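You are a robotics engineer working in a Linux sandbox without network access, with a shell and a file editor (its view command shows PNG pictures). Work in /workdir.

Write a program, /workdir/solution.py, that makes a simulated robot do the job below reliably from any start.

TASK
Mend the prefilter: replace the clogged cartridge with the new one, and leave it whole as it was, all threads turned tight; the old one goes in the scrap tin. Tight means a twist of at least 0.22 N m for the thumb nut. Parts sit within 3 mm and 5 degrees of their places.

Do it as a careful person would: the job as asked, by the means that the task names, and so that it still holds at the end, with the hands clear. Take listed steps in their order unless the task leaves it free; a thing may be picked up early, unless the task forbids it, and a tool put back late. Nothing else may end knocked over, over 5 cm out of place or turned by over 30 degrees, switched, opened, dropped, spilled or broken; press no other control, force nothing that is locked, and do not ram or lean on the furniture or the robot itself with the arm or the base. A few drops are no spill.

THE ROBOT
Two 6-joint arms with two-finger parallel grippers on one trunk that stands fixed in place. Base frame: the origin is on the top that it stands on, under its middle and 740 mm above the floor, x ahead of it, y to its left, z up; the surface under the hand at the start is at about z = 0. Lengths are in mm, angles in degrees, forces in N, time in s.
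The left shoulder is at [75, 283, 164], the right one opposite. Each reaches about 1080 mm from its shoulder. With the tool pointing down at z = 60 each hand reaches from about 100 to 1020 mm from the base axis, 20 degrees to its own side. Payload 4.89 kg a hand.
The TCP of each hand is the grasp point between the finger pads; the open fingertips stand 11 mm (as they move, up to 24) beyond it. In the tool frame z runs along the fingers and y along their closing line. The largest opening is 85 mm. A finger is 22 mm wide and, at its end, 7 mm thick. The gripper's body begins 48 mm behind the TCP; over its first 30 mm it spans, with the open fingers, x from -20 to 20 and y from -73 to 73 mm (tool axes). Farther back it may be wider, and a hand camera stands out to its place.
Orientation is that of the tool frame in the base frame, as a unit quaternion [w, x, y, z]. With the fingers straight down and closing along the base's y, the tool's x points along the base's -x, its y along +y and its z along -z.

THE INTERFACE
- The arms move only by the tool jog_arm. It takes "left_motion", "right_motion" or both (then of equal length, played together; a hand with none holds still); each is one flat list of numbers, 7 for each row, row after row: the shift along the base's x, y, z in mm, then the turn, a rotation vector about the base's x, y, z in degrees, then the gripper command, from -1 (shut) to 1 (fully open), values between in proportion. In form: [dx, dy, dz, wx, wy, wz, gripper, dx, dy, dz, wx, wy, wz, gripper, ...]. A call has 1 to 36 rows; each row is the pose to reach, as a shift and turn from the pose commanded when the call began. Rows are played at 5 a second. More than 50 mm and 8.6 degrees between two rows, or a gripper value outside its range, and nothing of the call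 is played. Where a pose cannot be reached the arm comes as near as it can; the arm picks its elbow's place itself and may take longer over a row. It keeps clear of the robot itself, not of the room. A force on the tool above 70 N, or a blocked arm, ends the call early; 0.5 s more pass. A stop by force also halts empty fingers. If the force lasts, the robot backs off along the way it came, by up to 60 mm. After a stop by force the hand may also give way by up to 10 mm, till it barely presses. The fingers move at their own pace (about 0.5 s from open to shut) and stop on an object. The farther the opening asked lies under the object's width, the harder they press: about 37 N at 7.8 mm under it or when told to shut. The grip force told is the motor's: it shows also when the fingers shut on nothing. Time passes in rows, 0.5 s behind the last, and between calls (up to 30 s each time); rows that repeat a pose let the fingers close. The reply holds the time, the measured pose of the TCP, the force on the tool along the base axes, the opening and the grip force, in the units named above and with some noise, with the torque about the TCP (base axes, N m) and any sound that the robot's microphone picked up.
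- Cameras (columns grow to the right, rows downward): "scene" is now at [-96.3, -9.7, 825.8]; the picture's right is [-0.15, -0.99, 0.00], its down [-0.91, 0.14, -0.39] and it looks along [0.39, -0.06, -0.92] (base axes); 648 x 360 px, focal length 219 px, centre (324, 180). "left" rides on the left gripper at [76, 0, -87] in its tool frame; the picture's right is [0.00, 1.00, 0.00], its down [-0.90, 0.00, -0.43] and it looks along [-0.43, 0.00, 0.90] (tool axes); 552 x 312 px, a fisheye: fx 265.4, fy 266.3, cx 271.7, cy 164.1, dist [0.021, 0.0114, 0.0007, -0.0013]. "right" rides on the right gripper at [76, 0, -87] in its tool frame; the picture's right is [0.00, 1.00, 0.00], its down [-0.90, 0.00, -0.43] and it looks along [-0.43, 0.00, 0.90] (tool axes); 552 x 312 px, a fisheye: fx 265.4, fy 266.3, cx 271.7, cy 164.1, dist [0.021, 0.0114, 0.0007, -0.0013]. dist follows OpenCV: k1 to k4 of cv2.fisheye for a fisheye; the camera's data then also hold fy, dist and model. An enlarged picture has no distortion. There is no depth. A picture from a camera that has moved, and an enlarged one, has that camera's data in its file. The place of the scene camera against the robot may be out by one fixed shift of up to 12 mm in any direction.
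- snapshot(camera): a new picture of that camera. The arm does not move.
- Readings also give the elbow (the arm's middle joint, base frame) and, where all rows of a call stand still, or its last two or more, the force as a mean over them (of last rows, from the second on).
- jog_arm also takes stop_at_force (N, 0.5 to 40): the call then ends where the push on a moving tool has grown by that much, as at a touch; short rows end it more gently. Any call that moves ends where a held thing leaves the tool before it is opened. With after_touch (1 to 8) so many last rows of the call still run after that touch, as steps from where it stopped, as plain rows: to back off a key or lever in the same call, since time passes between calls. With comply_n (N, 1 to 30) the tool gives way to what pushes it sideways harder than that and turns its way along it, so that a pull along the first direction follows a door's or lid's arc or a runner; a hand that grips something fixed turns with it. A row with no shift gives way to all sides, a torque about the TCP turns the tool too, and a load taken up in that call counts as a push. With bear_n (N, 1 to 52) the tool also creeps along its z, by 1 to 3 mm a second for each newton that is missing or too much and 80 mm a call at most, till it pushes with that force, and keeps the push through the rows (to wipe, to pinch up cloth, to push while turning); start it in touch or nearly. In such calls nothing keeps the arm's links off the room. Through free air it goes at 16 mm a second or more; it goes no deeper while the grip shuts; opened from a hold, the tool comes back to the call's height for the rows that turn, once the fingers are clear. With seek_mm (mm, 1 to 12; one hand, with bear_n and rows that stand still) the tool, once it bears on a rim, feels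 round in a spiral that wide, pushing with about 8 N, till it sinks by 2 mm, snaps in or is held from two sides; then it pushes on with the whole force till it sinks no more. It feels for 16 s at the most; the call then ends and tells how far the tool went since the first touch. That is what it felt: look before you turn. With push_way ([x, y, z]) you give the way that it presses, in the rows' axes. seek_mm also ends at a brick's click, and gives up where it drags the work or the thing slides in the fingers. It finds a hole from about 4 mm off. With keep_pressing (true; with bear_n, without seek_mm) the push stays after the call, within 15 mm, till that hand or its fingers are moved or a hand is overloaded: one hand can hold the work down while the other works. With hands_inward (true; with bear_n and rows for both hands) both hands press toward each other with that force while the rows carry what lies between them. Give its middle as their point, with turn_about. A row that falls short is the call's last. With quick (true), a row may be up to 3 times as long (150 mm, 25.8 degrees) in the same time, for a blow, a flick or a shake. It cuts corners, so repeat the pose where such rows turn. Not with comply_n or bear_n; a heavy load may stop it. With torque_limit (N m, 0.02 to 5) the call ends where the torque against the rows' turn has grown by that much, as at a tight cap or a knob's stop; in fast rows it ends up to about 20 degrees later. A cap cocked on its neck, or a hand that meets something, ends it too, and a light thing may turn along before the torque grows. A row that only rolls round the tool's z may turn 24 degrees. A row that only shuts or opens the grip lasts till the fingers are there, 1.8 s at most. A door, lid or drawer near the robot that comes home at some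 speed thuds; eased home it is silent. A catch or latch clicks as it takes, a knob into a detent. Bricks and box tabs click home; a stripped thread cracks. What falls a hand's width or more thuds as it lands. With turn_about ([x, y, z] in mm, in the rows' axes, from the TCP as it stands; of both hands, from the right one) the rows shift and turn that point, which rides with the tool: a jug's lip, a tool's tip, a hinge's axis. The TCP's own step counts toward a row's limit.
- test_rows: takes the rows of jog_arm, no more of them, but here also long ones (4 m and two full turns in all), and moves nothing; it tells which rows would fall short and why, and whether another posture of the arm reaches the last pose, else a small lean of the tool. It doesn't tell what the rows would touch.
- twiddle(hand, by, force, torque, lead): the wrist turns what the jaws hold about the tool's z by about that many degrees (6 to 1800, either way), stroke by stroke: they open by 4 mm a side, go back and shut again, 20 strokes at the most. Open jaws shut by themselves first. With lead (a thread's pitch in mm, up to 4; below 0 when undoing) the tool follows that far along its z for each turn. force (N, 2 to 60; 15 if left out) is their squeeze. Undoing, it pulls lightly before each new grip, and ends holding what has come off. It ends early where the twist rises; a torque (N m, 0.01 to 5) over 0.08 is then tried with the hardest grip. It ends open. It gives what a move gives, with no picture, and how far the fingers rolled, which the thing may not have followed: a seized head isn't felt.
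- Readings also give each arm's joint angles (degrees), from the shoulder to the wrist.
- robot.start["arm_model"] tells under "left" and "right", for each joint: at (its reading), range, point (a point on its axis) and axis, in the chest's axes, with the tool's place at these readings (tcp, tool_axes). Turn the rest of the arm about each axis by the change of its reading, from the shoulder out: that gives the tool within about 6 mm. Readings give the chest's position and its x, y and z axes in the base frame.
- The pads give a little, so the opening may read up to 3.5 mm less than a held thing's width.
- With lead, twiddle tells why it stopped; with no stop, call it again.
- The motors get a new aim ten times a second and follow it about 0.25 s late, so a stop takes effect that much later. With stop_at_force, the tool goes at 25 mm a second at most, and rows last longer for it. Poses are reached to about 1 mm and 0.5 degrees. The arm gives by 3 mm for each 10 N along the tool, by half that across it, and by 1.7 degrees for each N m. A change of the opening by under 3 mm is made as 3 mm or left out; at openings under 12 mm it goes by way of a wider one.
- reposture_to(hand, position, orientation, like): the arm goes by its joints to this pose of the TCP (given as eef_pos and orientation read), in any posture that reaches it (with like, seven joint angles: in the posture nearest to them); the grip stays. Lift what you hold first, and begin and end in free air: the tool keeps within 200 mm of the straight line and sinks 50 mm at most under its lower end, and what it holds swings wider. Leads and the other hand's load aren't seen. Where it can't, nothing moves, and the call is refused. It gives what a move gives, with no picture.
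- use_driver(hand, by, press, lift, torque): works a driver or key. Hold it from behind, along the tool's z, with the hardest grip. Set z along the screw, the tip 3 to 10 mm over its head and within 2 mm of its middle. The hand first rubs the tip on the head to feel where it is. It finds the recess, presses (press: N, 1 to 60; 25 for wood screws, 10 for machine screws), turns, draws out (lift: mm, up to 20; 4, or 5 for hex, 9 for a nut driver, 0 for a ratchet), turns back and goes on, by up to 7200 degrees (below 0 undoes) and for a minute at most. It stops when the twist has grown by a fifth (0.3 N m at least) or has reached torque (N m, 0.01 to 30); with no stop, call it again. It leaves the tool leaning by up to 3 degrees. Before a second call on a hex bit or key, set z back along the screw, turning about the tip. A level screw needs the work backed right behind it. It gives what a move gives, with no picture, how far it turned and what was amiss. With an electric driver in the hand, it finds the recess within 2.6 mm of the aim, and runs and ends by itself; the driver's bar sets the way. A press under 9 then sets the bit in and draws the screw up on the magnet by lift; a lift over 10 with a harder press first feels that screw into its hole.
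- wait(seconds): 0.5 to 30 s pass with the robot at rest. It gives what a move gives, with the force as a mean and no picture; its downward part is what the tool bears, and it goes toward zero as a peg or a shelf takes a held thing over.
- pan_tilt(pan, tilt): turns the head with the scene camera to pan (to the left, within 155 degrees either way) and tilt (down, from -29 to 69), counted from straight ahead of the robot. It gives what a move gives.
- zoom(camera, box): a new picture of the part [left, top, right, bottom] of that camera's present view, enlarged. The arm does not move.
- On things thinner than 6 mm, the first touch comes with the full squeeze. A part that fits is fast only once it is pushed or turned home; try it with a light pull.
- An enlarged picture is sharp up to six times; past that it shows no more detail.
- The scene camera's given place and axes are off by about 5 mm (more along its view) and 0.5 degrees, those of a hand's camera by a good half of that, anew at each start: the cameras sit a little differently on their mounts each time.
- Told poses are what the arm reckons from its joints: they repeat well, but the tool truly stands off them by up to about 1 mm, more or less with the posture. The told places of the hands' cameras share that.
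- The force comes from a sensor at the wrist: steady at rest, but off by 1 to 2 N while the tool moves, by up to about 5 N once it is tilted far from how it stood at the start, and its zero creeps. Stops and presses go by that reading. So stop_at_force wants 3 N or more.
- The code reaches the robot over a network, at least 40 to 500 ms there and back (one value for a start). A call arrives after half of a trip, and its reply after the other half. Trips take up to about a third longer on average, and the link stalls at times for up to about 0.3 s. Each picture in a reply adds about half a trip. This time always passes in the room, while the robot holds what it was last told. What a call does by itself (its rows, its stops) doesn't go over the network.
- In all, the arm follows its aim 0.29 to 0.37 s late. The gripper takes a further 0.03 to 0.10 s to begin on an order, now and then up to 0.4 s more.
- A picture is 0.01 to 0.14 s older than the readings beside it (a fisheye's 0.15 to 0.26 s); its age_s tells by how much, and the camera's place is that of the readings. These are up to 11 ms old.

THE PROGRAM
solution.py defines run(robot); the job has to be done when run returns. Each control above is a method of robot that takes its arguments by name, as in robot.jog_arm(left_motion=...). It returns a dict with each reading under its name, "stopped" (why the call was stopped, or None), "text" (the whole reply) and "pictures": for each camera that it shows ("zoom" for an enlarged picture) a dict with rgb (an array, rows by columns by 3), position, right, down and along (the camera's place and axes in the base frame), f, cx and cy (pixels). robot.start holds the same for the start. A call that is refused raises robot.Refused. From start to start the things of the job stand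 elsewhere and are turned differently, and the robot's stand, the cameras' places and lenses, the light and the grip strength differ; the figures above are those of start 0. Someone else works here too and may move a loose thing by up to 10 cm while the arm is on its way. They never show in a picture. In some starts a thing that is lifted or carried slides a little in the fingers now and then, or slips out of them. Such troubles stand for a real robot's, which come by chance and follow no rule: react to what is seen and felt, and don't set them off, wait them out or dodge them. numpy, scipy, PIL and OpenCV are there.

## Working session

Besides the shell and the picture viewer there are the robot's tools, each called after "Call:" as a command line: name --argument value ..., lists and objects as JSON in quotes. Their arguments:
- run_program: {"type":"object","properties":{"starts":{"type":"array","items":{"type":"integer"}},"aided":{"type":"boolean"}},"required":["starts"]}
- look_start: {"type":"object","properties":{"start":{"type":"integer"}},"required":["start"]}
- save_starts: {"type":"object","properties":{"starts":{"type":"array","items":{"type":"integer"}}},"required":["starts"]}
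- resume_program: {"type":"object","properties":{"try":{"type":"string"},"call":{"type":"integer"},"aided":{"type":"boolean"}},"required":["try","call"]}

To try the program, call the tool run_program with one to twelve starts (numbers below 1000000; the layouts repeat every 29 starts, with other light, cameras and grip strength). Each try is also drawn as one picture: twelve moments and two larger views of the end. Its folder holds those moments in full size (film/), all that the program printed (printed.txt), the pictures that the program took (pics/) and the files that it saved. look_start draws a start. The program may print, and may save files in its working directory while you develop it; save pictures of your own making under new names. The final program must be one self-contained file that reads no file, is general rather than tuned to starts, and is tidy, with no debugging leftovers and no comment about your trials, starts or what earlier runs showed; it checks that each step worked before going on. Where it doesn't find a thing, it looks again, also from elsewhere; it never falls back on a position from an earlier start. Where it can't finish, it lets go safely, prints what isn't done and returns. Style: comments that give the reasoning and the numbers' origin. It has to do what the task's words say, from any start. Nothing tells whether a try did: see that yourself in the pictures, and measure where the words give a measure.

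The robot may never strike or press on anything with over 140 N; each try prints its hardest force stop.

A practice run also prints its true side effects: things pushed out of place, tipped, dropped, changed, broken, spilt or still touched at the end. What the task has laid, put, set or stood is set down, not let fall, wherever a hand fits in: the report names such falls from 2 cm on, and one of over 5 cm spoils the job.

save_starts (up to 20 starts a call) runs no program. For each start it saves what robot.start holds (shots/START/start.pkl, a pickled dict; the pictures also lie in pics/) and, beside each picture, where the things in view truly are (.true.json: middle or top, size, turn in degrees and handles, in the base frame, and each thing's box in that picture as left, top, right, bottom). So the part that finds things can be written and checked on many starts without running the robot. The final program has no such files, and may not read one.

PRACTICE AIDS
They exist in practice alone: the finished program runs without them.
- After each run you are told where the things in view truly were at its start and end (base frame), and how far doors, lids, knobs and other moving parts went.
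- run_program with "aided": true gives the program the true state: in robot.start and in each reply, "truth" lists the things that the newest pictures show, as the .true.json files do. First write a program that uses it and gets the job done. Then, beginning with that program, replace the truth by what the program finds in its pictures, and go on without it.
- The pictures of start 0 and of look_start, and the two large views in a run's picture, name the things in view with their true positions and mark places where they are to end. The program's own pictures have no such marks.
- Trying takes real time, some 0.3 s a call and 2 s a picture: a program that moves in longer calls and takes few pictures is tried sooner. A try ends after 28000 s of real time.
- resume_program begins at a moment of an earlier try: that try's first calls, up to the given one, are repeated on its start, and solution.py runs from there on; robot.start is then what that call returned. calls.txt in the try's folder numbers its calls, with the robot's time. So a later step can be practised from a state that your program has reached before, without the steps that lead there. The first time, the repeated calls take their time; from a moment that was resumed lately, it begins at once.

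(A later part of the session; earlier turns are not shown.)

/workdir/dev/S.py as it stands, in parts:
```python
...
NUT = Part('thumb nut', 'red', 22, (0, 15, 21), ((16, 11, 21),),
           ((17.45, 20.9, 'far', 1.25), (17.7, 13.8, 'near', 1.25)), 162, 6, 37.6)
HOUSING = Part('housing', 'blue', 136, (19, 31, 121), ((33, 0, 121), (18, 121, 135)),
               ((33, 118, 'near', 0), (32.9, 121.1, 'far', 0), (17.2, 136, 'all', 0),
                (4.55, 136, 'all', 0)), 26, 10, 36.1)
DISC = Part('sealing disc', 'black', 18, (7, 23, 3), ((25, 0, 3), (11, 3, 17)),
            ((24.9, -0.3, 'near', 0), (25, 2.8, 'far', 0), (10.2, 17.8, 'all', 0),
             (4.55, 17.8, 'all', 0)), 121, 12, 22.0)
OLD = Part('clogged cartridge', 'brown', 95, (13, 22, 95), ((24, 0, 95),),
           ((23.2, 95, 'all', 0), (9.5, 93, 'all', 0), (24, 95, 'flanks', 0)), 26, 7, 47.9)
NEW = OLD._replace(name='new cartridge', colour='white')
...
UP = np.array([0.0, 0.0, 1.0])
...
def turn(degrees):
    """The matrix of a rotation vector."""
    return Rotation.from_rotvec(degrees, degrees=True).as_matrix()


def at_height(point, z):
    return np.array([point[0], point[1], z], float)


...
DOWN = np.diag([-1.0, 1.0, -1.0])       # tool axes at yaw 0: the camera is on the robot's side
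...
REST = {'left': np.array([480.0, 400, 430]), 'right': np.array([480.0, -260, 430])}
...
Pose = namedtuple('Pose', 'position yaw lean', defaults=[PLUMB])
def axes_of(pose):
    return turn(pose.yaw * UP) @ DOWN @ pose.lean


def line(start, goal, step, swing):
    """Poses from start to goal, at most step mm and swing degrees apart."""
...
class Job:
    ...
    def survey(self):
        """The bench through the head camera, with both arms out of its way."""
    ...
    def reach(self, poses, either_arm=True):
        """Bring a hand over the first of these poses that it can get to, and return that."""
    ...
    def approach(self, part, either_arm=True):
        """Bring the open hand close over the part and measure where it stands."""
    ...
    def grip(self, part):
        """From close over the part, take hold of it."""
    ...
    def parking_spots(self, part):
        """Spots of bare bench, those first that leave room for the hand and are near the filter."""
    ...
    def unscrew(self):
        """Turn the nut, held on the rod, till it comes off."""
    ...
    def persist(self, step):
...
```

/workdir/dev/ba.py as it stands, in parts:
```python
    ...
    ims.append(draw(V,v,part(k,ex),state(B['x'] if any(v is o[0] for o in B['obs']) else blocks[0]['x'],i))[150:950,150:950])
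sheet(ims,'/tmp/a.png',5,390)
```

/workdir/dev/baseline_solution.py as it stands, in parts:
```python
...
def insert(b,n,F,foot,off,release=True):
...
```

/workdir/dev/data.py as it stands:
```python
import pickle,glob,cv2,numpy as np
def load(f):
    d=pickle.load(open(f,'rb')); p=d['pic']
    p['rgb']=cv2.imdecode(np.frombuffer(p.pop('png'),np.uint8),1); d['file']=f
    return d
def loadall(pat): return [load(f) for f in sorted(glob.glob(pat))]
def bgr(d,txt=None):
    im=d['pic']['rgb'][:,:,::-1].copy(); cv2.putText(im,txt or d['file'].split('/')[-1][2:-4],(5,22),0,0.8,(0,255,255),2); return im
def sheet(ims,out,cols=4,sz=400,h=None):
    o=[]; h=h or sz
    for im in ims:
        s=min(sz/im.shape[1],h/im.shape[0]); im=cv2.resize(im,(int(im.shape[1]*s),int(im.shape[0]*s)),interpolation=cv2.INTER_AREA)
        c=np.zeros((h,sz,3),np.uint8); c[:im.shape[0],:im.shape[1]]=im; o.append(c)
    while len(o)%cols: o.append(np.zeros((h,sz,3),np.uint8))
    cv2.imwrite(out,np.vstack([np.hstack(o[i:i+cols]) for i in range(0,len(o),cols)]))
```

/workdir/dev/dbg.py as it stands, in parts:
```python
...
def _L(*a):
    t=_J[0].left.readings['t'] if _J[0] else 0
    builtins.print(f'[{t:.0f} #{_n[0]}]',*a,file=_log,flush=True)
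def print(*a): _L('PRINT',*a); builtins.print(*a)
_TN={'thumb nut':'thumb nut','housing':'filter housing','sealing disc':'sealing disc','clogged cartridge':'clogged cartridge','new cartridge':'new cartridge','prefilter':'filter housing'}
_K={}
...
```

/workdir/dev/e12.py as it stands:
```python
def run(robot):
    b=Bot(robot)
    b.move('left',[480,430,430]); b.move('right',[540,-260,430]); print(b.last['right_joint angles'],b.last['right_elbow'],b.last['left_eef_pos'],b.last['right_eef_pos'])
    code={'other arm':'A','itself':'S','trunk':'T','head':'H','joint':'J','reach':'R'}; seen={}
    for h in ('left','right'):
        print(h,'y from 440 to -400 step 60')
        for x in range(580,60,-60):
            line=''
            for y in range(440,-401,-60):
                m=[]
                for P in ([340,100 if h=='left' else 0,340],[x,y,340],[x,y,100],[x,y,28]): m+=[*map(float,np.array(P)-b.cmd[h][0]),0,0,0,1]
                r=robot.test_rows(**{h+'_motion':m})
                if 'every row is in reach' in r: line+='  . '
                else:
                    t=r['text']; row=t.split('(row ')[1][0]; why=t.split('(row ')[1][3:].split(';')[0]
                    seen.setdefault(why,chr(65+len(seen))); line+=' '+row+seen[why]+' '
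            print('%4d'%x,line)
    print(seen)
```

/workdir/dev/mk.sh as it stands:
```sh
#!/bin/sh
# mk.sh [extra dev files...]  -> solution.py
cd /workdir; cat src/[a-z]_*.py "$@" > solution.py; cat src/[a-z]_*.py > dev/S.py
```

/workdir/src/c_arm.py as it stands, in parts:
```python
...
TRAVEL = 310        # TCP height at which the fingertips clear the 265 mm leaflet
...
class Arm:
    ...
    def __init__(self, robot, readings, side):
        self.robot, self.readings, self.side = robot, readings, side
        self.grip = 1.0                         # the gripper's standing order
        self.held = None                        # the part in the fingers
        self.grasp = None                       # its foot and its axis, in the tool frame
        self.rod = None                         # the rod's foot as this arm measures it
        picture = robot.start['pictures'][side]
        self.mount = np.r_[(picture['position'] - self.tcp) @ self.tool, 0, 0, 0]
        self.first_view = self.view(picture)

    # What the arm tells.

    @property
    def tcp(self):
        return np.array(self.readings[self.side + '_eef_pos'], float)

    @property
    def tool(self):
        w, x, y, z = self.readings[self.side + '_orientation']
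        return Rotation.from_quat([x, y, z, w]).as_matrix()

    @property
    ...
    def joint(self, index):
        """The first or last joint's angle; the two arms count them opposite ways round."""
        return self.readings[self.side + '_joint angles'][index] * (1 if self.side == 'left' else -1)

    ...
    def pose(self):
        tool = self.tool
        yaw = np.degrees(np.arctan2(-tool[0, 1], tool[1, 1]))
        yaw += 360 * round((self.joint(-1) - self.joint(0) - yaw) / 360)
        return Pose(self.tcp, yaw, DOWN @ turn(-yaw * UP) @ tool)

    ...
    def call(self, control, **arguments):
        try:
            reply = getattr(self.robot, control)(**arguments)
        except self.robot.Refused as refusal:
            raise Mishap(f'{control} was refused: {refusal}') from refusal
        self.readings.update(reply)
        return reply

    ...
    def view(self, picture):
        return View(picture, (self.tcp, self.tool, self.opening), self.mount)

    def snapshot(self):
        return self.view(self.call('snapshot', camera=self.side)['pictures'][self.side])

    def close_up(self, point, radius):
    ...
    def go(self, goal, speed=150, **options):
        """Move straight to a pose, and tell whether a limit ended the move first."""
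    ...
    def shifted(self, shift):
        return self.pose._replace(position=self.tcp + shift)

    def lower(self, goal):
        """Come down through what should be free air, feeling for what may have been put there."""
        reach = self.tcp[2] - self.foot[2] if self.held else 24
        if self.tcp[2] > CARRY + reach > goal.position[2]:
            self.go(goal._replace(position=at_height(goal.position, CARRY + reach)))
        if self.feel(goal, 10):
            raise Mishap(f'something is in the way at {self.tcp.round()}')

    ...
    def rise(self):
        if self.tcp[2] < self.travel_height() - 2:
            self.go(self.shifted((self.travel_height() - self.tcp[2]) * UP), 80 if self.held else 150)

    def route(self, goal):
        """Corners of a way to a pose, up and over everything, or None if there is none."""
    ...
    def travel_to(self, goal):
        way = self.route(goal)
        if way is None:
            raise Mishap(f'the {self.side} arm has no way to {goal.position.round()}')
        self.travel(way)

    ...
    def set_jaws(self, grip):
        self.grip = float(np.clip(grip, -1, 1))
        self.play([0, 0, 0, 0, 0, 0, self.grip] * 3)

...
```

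```bash
cd /workdir && ls runs/022_start133/pics | wc -l; ls runs/022_start133/pics | sed -n 100,130p; sed -n 250,275p runs/022_start133/calls.txt | cut -c1-200; python - <<'E'
import sys; sys.path.insert(0,'dev')
from data import *
d=loadall('runs/019_start28/d_*.pkl')[-1]
print(d['truth']['clogged cartridge'])
E
```

```text
720
1059_zoom.png
1062_left.json
1062_left.png
1063_zoom.json
1063_zoom.png
1066_left.json
1066_left.png
1069_left.json
1069_left.png
1070_zoom.json
1070_zoom.png
1073_left.json
1073_left.png
1074_zoom.json
1074_zoom.png
1077_left.json
1077_left.png
1078_zoom.json
1078_zoom.png
1083_right.json
1083_right.png
1089_left.json
1089_left.png
1090_zoom.json
1090_zoom.png
1100_right.json
1100_right.png
1101_zoom.json
1101_zoom.png
1104_right.json
1104_right.png
250 382.6 s jog_arm
251 385.1 s jog_arm
252 386.1 s jog_arm
253 387.2 s jog_arm
254 388.3 s jog_arm
255 389.8 s jog_arm
256 393.5 s jog_arm
257 393.6 s test_rows
258 394.9 s jog_arm
259 396.6 s jog_arm
260 396.7 s test_rows
261 398.2 s jog_arm
262 399.5 s jog_arm
263 399.6 s snapshot
264 400.3 s zoom
265 400.7 s zoom
266 401.1 s zoom
267 401.5 s zoom
268 401.9 s test_rows
269 405.8 s jog_arm
270 405.9 s snapshot
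271 406.0 s zoom
272 406.5 s test_rows
273 406.6 s test_rows
274 406.6 s test_rows
275 406.7 s test_rows
{'name': 'clogged cartridge', 'centre': [171.0, -28.0, 24.0], 'size': [48.0, 48.0, 95.0], 'yaw': -70.0, 'tilt': 90, 'foot_top_z': [-10.0, 58.0]}
```

```bash
cd /workdir
ls runs/022_start133/pics | grep -E "^(26[0-9]|27[0-9]|28[0-9])_.*png"; python - <<'E'
import cv2,sys; sys.path.insert(0,'dev')
from data import *
import glob
fs=[f for f in sorted(glob.glob('runs/022_start133/pics/*.png'),key=lambda f:int(f.split('/')[-1].split('_')[0])) if 240<=int(f.split('/')[-1].split('_')[0])<=295]
print(fs)
ims=[cv2.imread(f) for f in fs]
for im,f in zip(ims,fs): cv2.putText(im,f.split('/')[-1],(5,25),0,0.8,(0,255,255),2)
sheet(ims[:12],'/tmp/a.png',4,400,300)
E
```

```text
262_zoom.png
265_left.png
266_zoom.png
274_zoom.png
276_left.png
280_left.png
281_zoom.png
285_zoom.png
['runs/022_start133/pics/241_zoom.png', 'runs/022_start133/pics/245_scene.png', 'runs/022_start133/pics/246_zoom.png', 'runs/022_start133/pics/253_zoom.png', 'runs/022_start133/pics/262_zoom.png', 'runs/022_start133/pics/265_left.png', 'runs/022_start133/pics/266_zoom.png', 'runs/022_start133/pics/274_zoom.png', 'runs/022_start133/pics/276_left.png', 'runs/022_start133/pics/280_left.png', 'runs/022_start133/pics/281_zoom.png', 'runs/022_start133/pics/285_zoom.png']
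```

View /tmp/a.png

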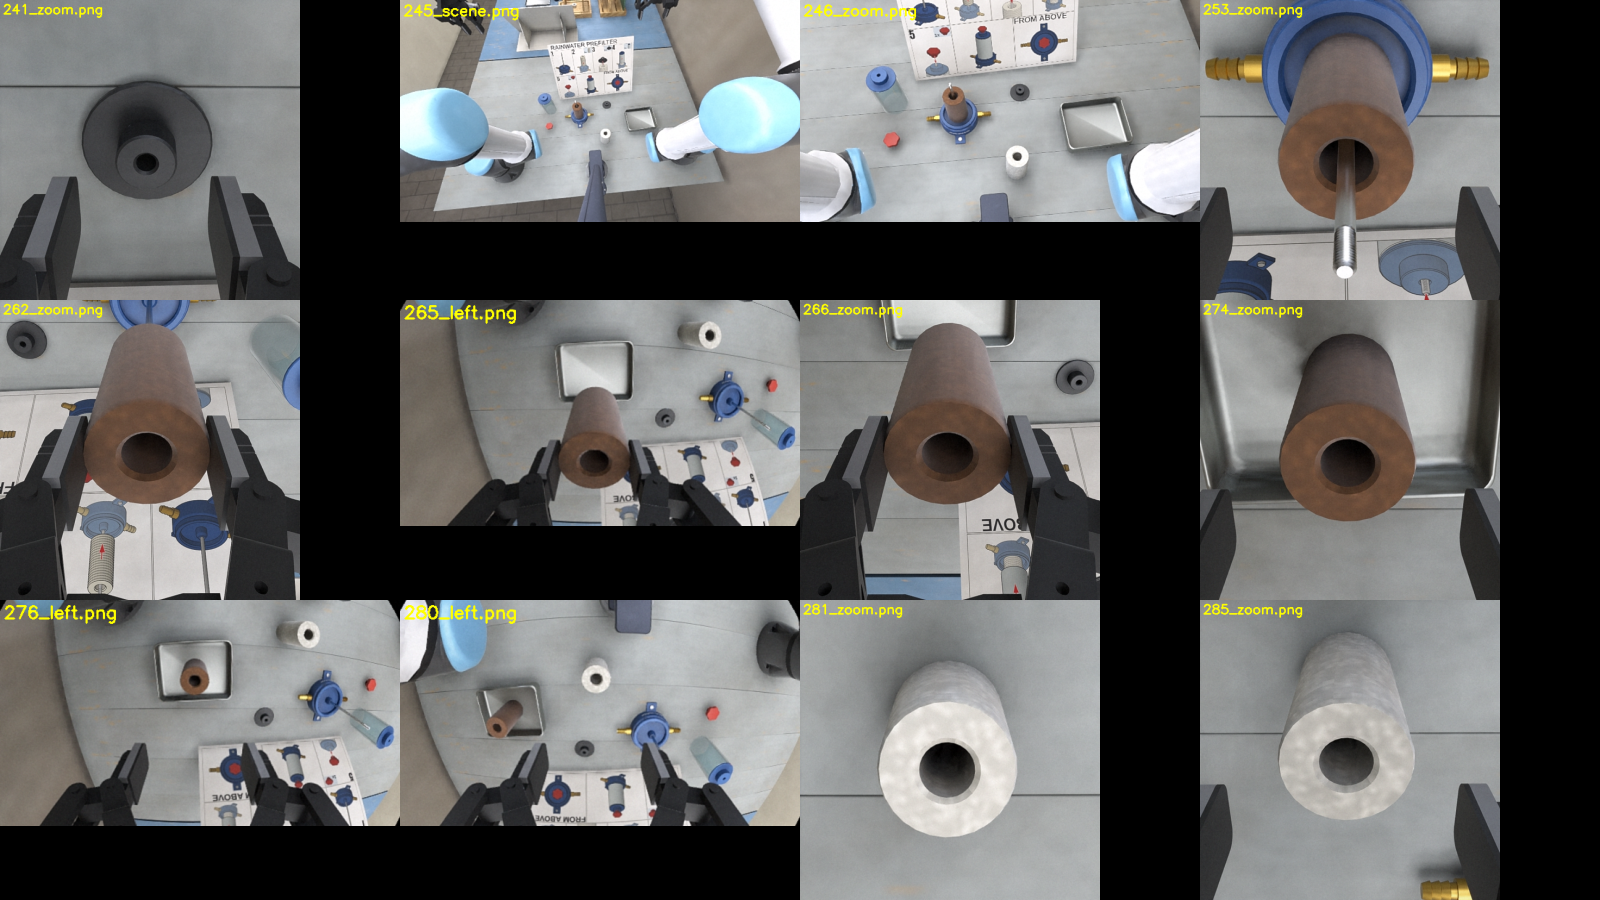

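```bash
cd /workdir && python - <<'E'
import cv2,sys; sys.path.insert(0,'dev')
from data import *
import glob
fs=[f for f in sorted(glob.glob('runs/022_start133/pics/*.png'),key=lambda f:int(f.split('/')[-1].split('_')[0])) if 296<=int(f.split('/')[-1].split('_')[0])<=345]
print(fs)
ims=[cv2.imread(f) for f in fs]
for im,f in zip(ims,fs): cv2.putText(im,f.split('/')[-1],(5,25),0,0.8,(0,255,255),2)
sheet(ims[:9],'/tmp/a.png',3,500,320)
E
```

```text
['runs/022_start133/pics/302_left.png', 'runs/022_start133/pics/303_zoom.png', 'runs/022_start133/pics/304_zoom.png', 'runs/022_start133/pics/305_zoom.png', 'runs/022_start133/pics/306_zoom.png', 'runs/022_start133/pics/309_scene.png', 'runs/022_start133/pics/310_zoom.png', 'runs/022_start133/pics/318_right.png', 'runs/022_start133/pics/319_zoom.png', 'runs/022_start133/pics/322_right.png', 'runs/022_start133/pics/323_zoom.png', 'runs/022_start133/pics/326_right.png', 'runs/022_start133/pics/331_left.png', 'runs/022_start133/pics/334_left.png', 'runs/022_start133/pics/335_zoom.png', 'runs/022_start133/pics/338_left.png', 'runs/022_start133/pics/339_zoom.png', 'runs/022_start133/pics/342_left.png', 'runs/022_start133/pics/343_zoom.png']
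```

View /tmp/a.png

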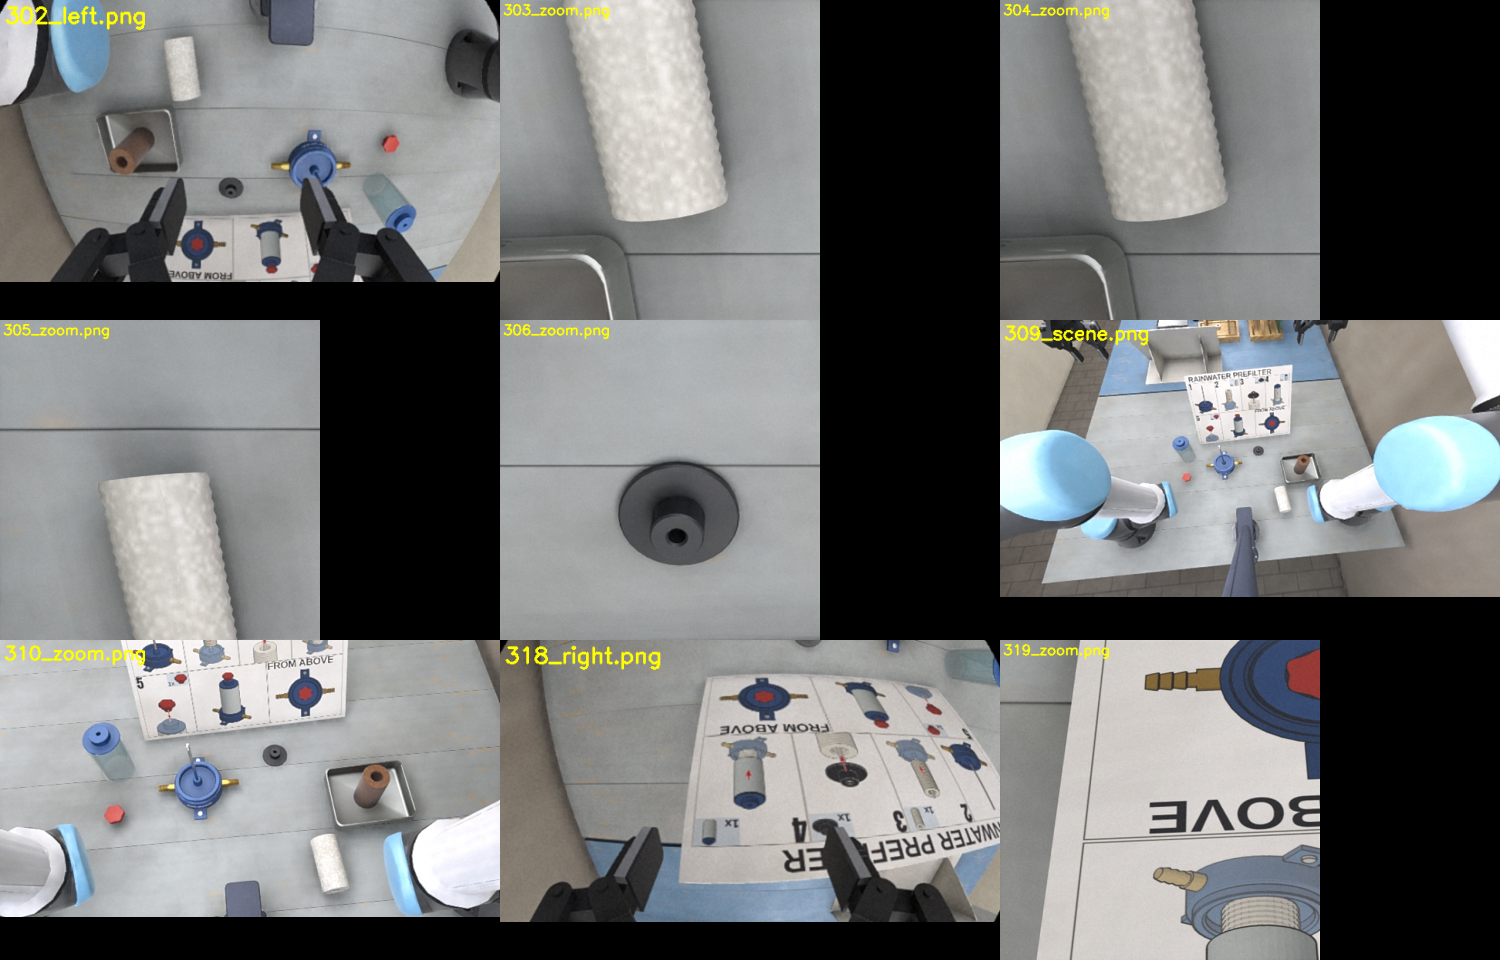

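```bash
cd /workdir
python - <<'E'
import pickle,numpy as np
np.set_printoptions(precision=2,suppress=True)
s=pickle.load(open('shots/0/start.pkl','rb'))
for side in ('left','right'):
    m=s['arm_model'][side]
    print(side,{k:v for k,v in m.items() if k!='joints'} if isinstance(m,dict) else '')
    for j in m['joints']: print('  ',j)
E
```

```text
left {'at': [-6.29, -13.27, 0.01, 88.87, 75.64, 89.99, -6.28], 'range': [[-170.0, 170.0], [-95.0, 112.0], [0.0, 0.0], [2.0, 164.0], [-66.0, 273.0], [-170.0, 170.0], [-175.0, 175.0]], 'point': [[60.0, 420.0, 0.0], [75.1, 282.8, 0.0], [75.1, 282.8, 0.0], [-36.2, 402.4, 413.7], [341.2, 443.9, 511.2], [355.1, 317.7, 511.2], [454.6, 328.7, 411.3]], 'axis': [[0.0, 0.0, -1.0], [-0.1095, 0.994, 0.0], [0.0, 0.0, 0.0], [-0.1095, 0.994, 0.0], [0.1095, -0.994, 0.0], [0.994, 0.1095, 0.0008], [-0.0008, 0.0001, 1.0]], 'slides': [False, False, False, False, False, False, False], 'tcp': [454.7, 328.6, 269.2], 'tool_axes': [[-1.0, -0.0001, -0.0008], [-0.0001, 1.0, -0.0001], [0.0008, -0.0001, -1.0]]}Traceback (most recent call last):
  File "<stdin>", line 7, in <module>
KeyError: 'joints'
```

```bash
cd /workdir && cat > dev/fk.py <<'E'
import pickle,numpy as np
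from scipy.spatial.transform import Rotation as R
from scipy.optimize import least_squares
np.set_printoptions(precision=0,suppress=True,linewidth=200)
M=pickle.load(open('/workdir/shots/0/start.pkl','rb'))['arm_model']
def fk(side,q):
    m=M[side]; Rm=np.eye(3); t=np.zeros(3); pts=[]
    for i in range(7):
        p=np.array(m['point'][i]); pts.append(Rm@p+t+[0,0,164])
        if i==2: continue
        r=R.from_rotvec(np.array(m['axis'][i])*(q[i]-m['at'][i]),degrees=True).as_matrix()
        t=Rm@(p-r@p)+t; Rm=Rm@r
    return Rm@np.array(m['tcp'])+t+[0,0,164], Rm@np.array(m['tool_axes']).T, np.array(pts)
def ik(side,q0,pos,ax):
    def c(q):
        p,a,_=fk(side,q); return np.r_[p-pos,200*R.from_matrix(a@ax.T).as_rotvec(),q[2]]
    r=least_squares(c,q0); return r.x,r.cost
E
cat > /tmp/t8.py <<'E'
import sys; sys.path.insert(0,'/workdir/dev')
from fk import *
import S as V
print(M['right']['range'],M['right']['at'])
def leaning(pos,toward,angle,yaw):
    # tool z leans by angle toward azimuth
    ax=np.array([np.sin(np.radians(toward)),-np.cos(np.radians(toward)),0])
    lean=V.turn(angle*(V.DOWN@V.turn(-yaw*V.UP)@ax))
    return V.Pose(np.array(pos,float),yaw,lean)
for mid,az in (((400,0,430),90),((400,0,430),60),((400,0,430),120),((480,0,430),90),((330,40,430),90),((400,60,430),120),((400,60,430),135),((400,60,430),45)):
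  print(mid,az)
  for side in ('left','right'):
    toward=az+(180 if side=='left' else 0)
    for ang in (45,90):
      out=[]
      for dy in (-90,0,90):
        yaw=az-90+dy
        q=np.array(M[side]['at']); st=V.Pose(V.REST[side],0); q,_=ik(side,q,st.position,V.axes_of(st))
        g=leaning(mid,toward,ang,yaw); ms=9; ey=0; lo=999; jump=0
        for p in V.line(st,g,30,6):
            q2,c=ik(side,q,p.position,V.axes_of(p)); jump=max(jump,abs(q2-q).max()); q=q2; pts=fk(side,q)[2]
            ms=min(ms,abs(np.sin(np.radians(q[5])))); ey=min(ey,pts[3:,1].min()); lo=min(lo,pts[4:,2].min())
        out.append(f'yaw{yaw} q{q[[0,3,4,5,6]]} j{jump:.0f} y{ey:.0f} z{lo:.0f}')
      if ang==90: print('  ',side,ang,' | '.join(out))
E
python /tmp/t8.py
```

```text
[[-170.0, 170.0], [-95.0, 112.0], [0.0, 0.0], [2.0, 164.0], [-66.0, 273.0], [-170.0, 170.0], [-175.0, 175.0]] [23.29, 1.58, 0.0, 78.26, 79.83, 89.98, 23.28]
(400, 0, 430) 90
   left 90 yaw-90 q[  7. 122. 221.   7.   0.] j22 y0 z330 | yaw0 q[  7. 122. 221.   7.  90.] j78 y0 z330 | yaw90 q[  7. 122. 221.   7. 180.] j80 y0 z330
   right 90 yaw-90 q[  7. 122. 220.   7. 180.] j75 y-420 z330 | yaw0 q[  7. 122. 220.   7.  90.] j64 y-424 z330 | yaw90 q[  7. 122. 220.   7.  -0.] j20 y-442 z330
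(400, 0, 430) 60
   left 90 yaw-120 q[   9.   83.    7.   21. -180.] j9 y0 z430 | yaw-30 q[  9.  83.   7.  21. -90.] j11 y0 z430 | yaw60 q[ 9. 83.  7. 21.  0.] j8 y0 z430
   right 90 yaw-120 q[ 18. 134. 221.  48. 180.] j21 y-423 z330 | yaw-30 q[ 18. 134. 221.  48.  90.] j16 y-429 z330 | yaw60 q[ 18. 134. 221.  48.  -0.] j8 y-465 z330
(400, 0, 430) 120
   left 90 yaw-60 q[ 18. 134. 221.  48.   0.] j9 y0 z330 | yaw30 q[ 18. 134. 221.  48.  90.] j20 y0 z330 | yaw120 q[ 18. 134. 221.  48. 180.] j26 y0 z330
   right 90 yaw-60 q[ 9. 83.  7. 21. -0.] j8 y-416 z430 | yaw30 q[  9.  83.   7.  21. -90.] j12 y-420 z430 | yaw120 q[   9.   83.    7.   21. -180.] j12 y-432 z430
(480, 0, 430) 90
   left 90 yaw-90 q[  6. 110. 218.   6.   0.] j23 y0 z330 | yaw0 q[  6. 111. 218.   6.  90.] j79 y0 z330 | yaw90 q[  6. 111. 218.   6. 180.] j76 y0 z330
   right 90 yaw-90 q[  6. 110. 218.   6. 180.] j67 y-416 z330 | yaw0 q[  6. 110. 218.   6.  90.] j67 y-424 z330 | yaw90 q[  6. 110. 218.   6.  -0.] j21 y-435 z330
(330, 40, 430) 90
   left 90 yaw-90 q[  1. 134. 221.   1.   0.] j85 y0 z330 | yaw0 q[  1. 112.   6.  -1. -90.] j57 y0 z430 | yaw90 q[  1. 112.   6.  -1.  -0.] j34 y0 z430
   right 90 yaw-90 q[ 16. 128. 221.  16. 180.] j49 y-435 z330 | yaw0 q[ 16. 128. 221.  16.  90.] j39 y-433 z330 | yaw90 q[ 16. 128. 221.  16.  -0.] j12 y-460 z330
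(400, 60, 430) 120
   left 90 yaw-60 q[  4. 140. 220.  34.   0.] j11 y0 z330 | yaw30 q[  4. 140. 220.  34.  90.] j26 y0 z330 | yaw120 q[  4. 140. 220.  34. 180.] j35 y0 z330
   right 90 yaw-60 q[16. 78.  6. 14. -0.] j11 y-416 z430 | yaw30 q[ 16.  78.   6.  14. -90.] j17 y-416 z430 | yaw120 q[  16.   78.    6.   14. -180.] j18 y-439 z430
(400, 60, 430) 135
   left 90 yaw-45 q[ 16. 141. 220.  61.   0.] j9 y0 z330 | yaw45 q[ 16. 141. 220.  61.  90.] j17 y0 z330 | yaw135 q[ 16. 141. 220.  61. 180.] j24 y0 z330
   right 90 yaw-45 q[18. 65.  2. 27. -0.] j7 y-416 z430 | yaw45 q[ 18.  65.   2.  27. -90.] j8 y-416 z430 | yaw135 q[  18.   65.    2.   27. -180.] j10 y-435 z430
(400, 60, 430) 45
   left 90 yaw-135 q[   6.   76.    5.   39. -180.] j6 y0 z430 | yaw-45 q[  6.  76.   5.  39. -90.] j5 y0 z430 | yaw45 q[ 6. 76.  5. 39.  0.] j4 y0 z430
   right 90 yaw-135 q[ 39. 127. 221.  84. 180.] j14 y-434 z330 | yaw-45 q[ 39. 127. 221.  84.  90.] j11 y-451 z330 | yaw45 q[ 39. 127. 221.  84.  -0.] j7 y-484 z330
```

```bash
cd /workdir && python - <<'E'
p='src/c_arm.py'; s=open(p).read()
old=s[s.index("        picture = robot.start['pictures'][side]"):s.index("    # What the arm tells.")]
new='''        picture = self.call('snapshot', camera=side)['pictures'][side]
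        self.mount = np.r_[(picture['position'] - self.tcp) @ self.tool, 0, 0, 0]
        self.first_view = self.view(picture)

'''
s=s.replace(old,new)
old=s[s.index("        tool = self.tool\n        yaw = np.degrees"):s.index("    @property\n    def foot")]
new='''        w, _, _, z = np.roll(Rotation.from_matrix(self.tool @ DOWN).as_quat(), 1)
        yaw = 2 * np.degrees(np.arctan2(z, w))
        yaw += 360 * round((self.joint(-1) - self.joint(0) - yaw) / 360)
        return Pose(self.tcp, yaw, DOWN @ turn(-yaw * UP) @ self.tool)

'''
s=s.replace(old,new)
open(p,'w').write(s)
E
cat > dev/x1.py <<'E'

# ---- dev: dataset of toppled parts
import pickle
_cnt=[0]
def _save(job,tag,view):
    p=dict(view.picture); p['png']=cv2.imencode('.png',p.pop('rgb'))[1].tobytes()
    pickle.dump(dict(tag=tag,pic=p,hand=view.hand,mount=view.mount,truth=dict(_K)),open('d_%03d_%s.pkl'%(_cnt[0],tag),'wb')); _cnt[0]+=1
def run(robot):
    job=Job(robot); job.persist(job.get_ready)
    rng=np.random.default_rng(int(abs(robot.start['left_eef_pos'][0])*10))
    _save(job,'scene_ref',job.survey())
    for part in (NUT,HOUSING,DISC,OLD,NEW):
        def step():
            job.approach(part); job.grip(part)
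            if part is NUT: job.unscrew()
            arm=job.arm; arm.rise()
            spots=job.parking_spots(part)
            spot=next(s for s in spots if arm.route(Pose(at_height(s,TRAVEL),0)))
            ang=rng.uniform(30,100) if part.height<30 else rng.uniform(25,60)
            yaw=rng.uniform(30,80) if arm.side=='left' else -60
            arm.travel_to(Pose(at_height(spot,TRAVEL),yaw))
            z=TRAVEL
            if part.height>30: z=part.height+60; ang=min(ang,40)
            try:
                arm.go(Pose(at_height(spot,z),yaw,turn([0,ang,0])))
            except Mishap as m: _L('short',m)
            arm.held=None; arm.set_jaws(1)
            r=arm.call('wait',seconds=4)
            arm.go(Pose(at_height(spot,TRAVEL),0))
            job.survey(); t=_K[_TN[part.name]]
            _L('DROP',part.name,'at',spot,'ang %.0f'%ang,t)
            job.places[part]=at_height(t['centre'],0)
        job.persist(step)
    v=job.survey(); _save(job,'scene_all',v)
    for part in (NUT,HOUSING,DISC,OLD,NEW):
        t=_K[_TN[part.name]]; c=np.array(t['centre']); nm=part.name.replace(' ','')
        _L('END',part.name,t)
        if c[2]<0: continue
        try:
            if job.reach([Pose(at_height(c+rng.uniform(-15,15,3),TRAVEL),y) for y in (0,-90,90,-135,135)]) is None: continue
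            arm=job.arm
            _save(job,'wide_'+nm,arm.snapshot()); _save(job,'far_'+nm,arm.close_up(c,part.height/2+45))
            arm.lower(arm.shifted((t['foot_top_z'][1]+90-arm.tcp[2])*UP))
            _save(job,'near_'+nm,arm.close_up(c,part.height/2+45))
        except Mishap as m: _L('fail',m)
E
dev/mk.sh dev/dbg.py dev/x1.py
```

```text
(no output)
```

Call:
run_program --starts '[0,1,2,3,4,5,8,10,19,20]' --aided true

```text
start 0: the program ran to its end; ended at 554 s after 352 calls; force stops 0; side effects: none; picture: runs/023_start0/film.png
truly, at the start (base frame, mm): new cartridge middle [171.0, 98.0, 48.0], turned 122.0 degrees; sealing disc middle [340.0, 120.0, 130.0], turned -90.0 degrees; filter housing middle [340.0, 120.0, 94.0], turned -90.0 degrees; thumb nut middle [340.0, 120.0, 173.0], turned -90.0 degrees; clogged cartridge middle [340.0, 120.0, 74.0], turned -90.0 degrees; scrap top [317.0, -116.0, 4.0], turned 4.0 degrees; leaflet middle [555.0, 251.0, 133.0], turned -98.0 degrees; scrap tin middle [317.0, -116.0, 18.0], turned 4.0 degrees
truly, at the end (base frame, mm): new cartridge middle [194.0, 26.0, 24.0], turned 152.0 degrees; sealing disc middle [452.0, -81.0, 9.0], turned -27.0 degrees; filter housing middle [199.0, 207.0, 33.0], turned -40.0 degrees; thumb nut middle [55.0, 73.0, 13.0], turned -48.0 degrees; clogged cartridge middle [414.0, 293.0, 24.0], turned -47.0 degrees; scrap top [317.0, -116.0, 4.0], turned 4.0 degrees; scrap tin middle [317.0, -116.0, 18.0], turned 4.0 degrees; leaflet middle [555.0, 250.0, 133.0], turned -98.0 degrees
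Mishap: the clogged cartridge slipped out of the fingers.
Mishap: the new cartridge slipped out of the fingers.

start 1: the program ran to its end; ended at 469 s after 294 calls; force stops 1, the hardest at 111 N; side effects: rf clogged was dropped, not set down; picture: runs/023_start1/film.png
truly, at the start (base frame, mm): new cartridge middle [359.0, 13.0, 48.0], turned 123.0 degrees; sealing disc middle [290.0, 120.0, 130.0], turned -90.0 degrees; filter housing middle [290.0, 120.0, 94.0], turned -90.0 degrees; thumb nut middle [290.0, 120.0, 173.0], turned -90.0 degrees; clogged cartridge middle [290.0, 120.0, 74.0], turned -90.0 degrees; scrap top [415.0, -146.0, 4.0], turned -60.0 degrees; leaflet middle [551.0, 280.0, 133.0], turned -97.0 degrees; scrap tin middle [415.0, -146.0, 18.0], turned -60.0 degrees
truly, at the end (base frame, mm): new cartridge middle [518.0, -45.0, 24.0], turned 145.0 degrees; sealing disc middle [359.0, 248.0, 9.0], turned -20.0 degrees; filter housing middle [260.0, -24.0, 33.0], turned -35.0 degrees; thumb nut middle [199.0, 148.0, 13.0], turned -170.0 degrees; clogged cartridge middle [207.0, -142.0, 24.0], turned -34.0 degrees; scrap top [414.0, -147.0, 4.0], turned -60.0 degrees; scrap tin middle [414.0, -147.0, 18.0], turned -60.0 degrees; leaflet middle [551.0, 279.0, 133.0], turned -97.0 degrees

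start 2: the program ran to its end; ended at 477 s after 297 calls; force stops 0; side effects: rf clogged was dropped, not set down; picture: runs/023_start2/film.png
truly, at the start (base frame, mm): new cartridge middle [196.0, -38.0, 48.0], turned 65.0 degrees; sealing disc middle [340.0, 70.0, 130.0], turned -90.0 degrees; filter housing middle [340.0, 70.0, 94.0], turned -90.0 degrees; thumb nut middle [340.0, 70.0, 173.0], turned -90.0 degrees; clogged cartridge middle [340.0, 70.0, 74.0], turned -90.0 degrees; scrap top [255.0, -231.0, 4.0], turned -119.0 degrees; leaflet middle [647.0, 119.0, 133.0], turned -101.0 degrees
truly, at the end (base frame, mm): new cartridge middle [432.0, -64.0, 24.0], turned 136.0 degrees; sealing disc middle [270.0, 111.0, 9.0], turned 28.0 degrees; filter housing middle [228.0, 203.0, 33.0], turned -19.0 degrees; thumb nut middle [68.0, -247.0, 11.0], turned -9.0 degrees; clogged cartridge middle [452.0, 228.0, 24.0], turned -45.0 degrees; scrap top [255.0, -231.0, 4.0], turned -119.0 degrees; scrap tin middle [255.0, -231.0, 18.0], turned -119.0 degrees; leaflet middle [647.0, 119.0, 133.0], turned -101.0 degrees

start 3: the program ran to its end; ended at 445 s after 302 calls; force stops 0; side effects: none; picture: runs/023_start3/film.png
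truly, at the start (base frame, mm): new cartridge middle [428.0, 30.0, 48.0], turned 137.0 degrees; sealing disc middle [340.0, 120.0, 130.0], turned -90.0 degrees; filter housing middle [340.0, 120.0, 94.0], turned -90.0 degrees; thumb nut middle [340.0, 120.0, 173.0], turned -90.0 degrees; clogged cartridge middle [340.0, 120.0, 74.0], turned -90.0 degrees; scrap top [395.0, -123.0, 4.0], turned -146.0 degrees; scrap tin middle [395.0, -123.0, 18.0], turned -146.0 degrees; leaflet middle [656.0, 159.0, 133.0], turned -96.0 degrees
truly, at the end (base frame, mm):

start 4: the program ran to its end; ended at 519 s after 297 calls; force stops 0; side effects: none; picture: runs/023_start4/film.png
truly, at the start (base frame, mm): new cartridge middle [220.0, 87.0, 48.0], turned 36.0 degrees; sealing disc middle [340.0, 70.0, 130.0], turned -90.0 degrees; filter housing middle [340.0, 70.0, 94.0], turned -90.0 degrees; thumb nut middle [340.0, 70.0, 173.0], turned -90.0 degrees; clogged cartridge middle [340.0, 70.0, 74.0], turned -90.0 degrees; scrap top [394.0, -172.0, 4.0], turned -154.0 degrees; scrap tin middle [394.0, -172.0, 18.0], turned -154.0 degrees; leaflet middle [633.0, 110.0, 133.0], turned -95.0 degrees
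truly, at the end (base frame, mm): new cartridge middle [204.0, 178.0, 48.0], turned 78.0 degrees; sealing disc middle [382.0, 191.0, 9.0], turned -13.0 degrees; filter housing middle [265.0, -43.0, 33.0], turned -44.0 degrees; thumb nut middle [-9.0, -327.0, 11.0], turned -4.0 degrees; clogged cartridge middle [154.0, 124.0, 24.0], turned -47.0 degrees; scrap top [394.0, -172.0, 4.0], turned -154.0 degrees; scrap tin middle [394.0, -172.0, 18.0], turned -154.0 degrees

start 5: the program ran to its end; ended at 566 s after 330 calls; force stops 0; side effects: rf clogged was dropped, not set down; picture: runs/023_start5/film.png
truly, at the start (base frame, mm): new cartridge middle [240.0, 55.0, 48.0], turned -1.0 degrees; sealing disc middle [340.0, 120.0, 130.0], turned -90.0 degrees; filter housing middle [340.0, 120.0, 94.0], turned -90.0 degrees; thumb nut middle [340.0, 120.0, 173.0], turned -90.0 degrees; clogged cartridge middle [340.0, 120.0, 74.0], turned -90.0 degrees; scrap top [365.0, -161.0, 4.0], turned -124.0 degrees; leaflet middle [528.0, 264.0, 133.0], turned -89.0 degrees; scrap tin middle [365.0, -161.0, 18.0], turned -124.0 degrees
truly, at the end (base frame, mm): new cartridge middle [133.0, -118.0, 24.0], turned 130.0 degrees; sealing disc middle [506.0, -144.0, 14.0], turned 62.0 degrees; filter housing middle [190.0, 175.0, 33.0], turned -47.0 degrees; thumb nut middle [154.0, 420.0, 11.0], turned 142.0 degrees; clogged cartridge middle [508.0, -6.0, 24.0], turned -37.0 degrees; scrap top [365.0, -161.0, 4.0], turned -124.0 degrees; scrap tin middle [365.0, -161.0, 18.0], turned -124.0 degrees
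Mishap: the clogged cartridge slipped out of the fingers.

start 8: the program ran to its end; ended at 456 s after 304 calls; force stops 0; side effects: rf clogged was dropped, not set down; picture: runs/023_start8/film.png
truly, at the start (base frame, mm): new cartridge middle [232.0, -83.0, 48.0], turned -145.0 degrees; sealing disc middle [290.0, 70.0, 130.0], turned -90.0 degrees; filter housing middle [290.0, 70.0, 94.0], turned -90.0 degrees; thumb nut middle [290.0, 70.0, 173.0], turned -90.0 degrees; clogged cartridge middle [290.0, 70.0, 74.0], turned -90.0 degrees; scrap top [306.0, -255.0, 4.0], turned -95.0 degrees; leaflet middle [574.0, 171.0, 133.0], turned -84.0 degrees
truly, at the end (base frame, mm): new cartridge middle [406.0, 236.0, 24.0], turned -29.0 degrees; sealing disc middle [262.0, -136.0, 9.0], turned 13.0 degrees; filter housing middle [236.0, 225.0, 33.0], turned -56.0 degrees; thumb nut middle [125.0, 34.0, 13.0], turned -36.0 degrees; clogged cartridge middle [437.0, -46.0, 24.0], turned -70.0 degrees; scrap top [306.0, -255.0, 4.0], turned -95.0 degrees; leaflet middle [574.0, 171.0, 133.0], turned -84.0 degrees

start 10: the program ran to its end; ended at 507 s after 303 calls; force stops 0; side effects: rf knob is still touched; rf clogged was dropped, not set down; picture: runs/023_start10/film.png
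truly, at the start (base frame, mm): new cartridge middle [146.0, 19.0, 48.0], turned 20.0 degrees; sealing disc middle [340.0, 120.0, 130.0], turned -90.0 degrees; filter housing middle [340.0, 120.0, 94.0], turned -90.0 degrees; thumb nut middle [340.0, 120.0, 173.0], turned -90.0 degrees; clogged cartridge middle [340.0, 120.0, 74.0], turned -90.0 degrees; scrap top [307.0, -213.0, 4.0], turned -112.0 degrees; leaflet middle [544.0, 21.0, 133.0], turned -96.0 degrees; scrap tin middle [307.0, -213.0, 18.0], turned -112.0 degrees
truly, at the end (base frame, mm): new cartridge middle [230.0, 59.0, 24.0], turned -60.0 degrees; sealing disc middle [350.0, 273.0, 9.0], turned -151.0 degrees; filter housing middle [221.0, 236.0, 33.0], turned -9.0 degrees; thumb nut middle [51.0, 31.0, 15.0], turned -172.0 degrees; clogged cartridge middle [292.0, -2.0, 24.0], turned -53.0 degrees; scrap top [307.0, -213.0, 4.0], turned -112.0 degrees; scrap tin middle [307.0, -213.0, 18.0], turned -112.0 degrees; leaflet middle [544.0, 21.0, 133.0], turned -96.0 degrees

start 19: the program ran to its end; ended at 460 s after 300 calls; force stops 0; side effects: none; picture: runs/023_start19/film.png
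truly, at the start (base frame, mm): new cartridge middle [448.0, 181.0, 48.0], turned -123.0 degrees; sealing disc middle [340.0, 120.0, 130.0], turned -90.0 degrees; filter housing middle [340.0, 120.0, 94.0], turned -90.0 degrees; thumb nut middle [340.0, 120.0, 173.0], turned -90.0 degrees; clogged cartridge middle [340.0, 120.0, 74.0], turned -90.0 degrees; scrap top [319.0, -145.0, 4.0], turned -100.0 degrees; leaflet middle [671.0, 64.0, 133.0], turned -88.0 degrees
truly, at the end (base frame, mm): new cartridge middle [314.0, 304.0, 24.0], turned -13.0 degrees; sealing disc middle [451.0, -45.0, 9.0], turned -58.0 degrees; filter housing middle [188.0, 172.0, 33.0], turned -58.0 degrees; thumb nut middle [153.0, 47.0, 11.0], turned 14.0 degrees; clogged cartridge middle [409.0, 293.0, 24.0], turned -41.0 degrees; scrap top [319.0, -145.0, 4.0], turned -100.0 degrees; leaflet middle [670.0, 65.0, 133.0], turned -88.0 degrees

start 20: the program ran to its end; ended at 495 s after 302 calls; force stops 0; side effects: none; picture: runs/023_start20/film.png
truly, at the start (base frame, mm): new cartridge middle [258.0, 47.0, 48.0], turned 116.0 degrees; sealing disc middle [340.0, 120.0, 130.0], turned -90.0 degrees; filter housing middle [340.0, 120.0, 94.0], turned -90.0 degrees; thumb nut middle [340.0, 120.0, 173.0], turned -90.0 degrees; clogged cartridge middle [340.0, 120.0, 74.0], turned -90.0 degrees; scrap top [428.0, -68.0, 4.0], turned -62.0 degrees; scrap tin middle [428.0, -68.0, 18.0], turned -62.0 degrees; leaflet middle [682.0, 201.0, 133.0], turned -89.0 degrees
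truly, at the end (base frame, mm): new cartridge middle [250.0, -25.0, 24.0], turned 125.0 degrees; sealing disc middle [367.0, 231.0, 9.0], turned -54.0 degrees; filter housing middle [210.0, 221.0, 33.0], turned -35.0 degrees; thumb nut middle [59.0, 111.0, 11.0], turned -66.0 degrees; clogged cartridge middle [444.0, 237.0, 48.0], turned -39.0 degrees; scrap top [428.0, -68.0, 4.0], turned -62.0 degrees; scrap tin middle [428.0, -68.0, 18.0], turned -62.0 degrees
```

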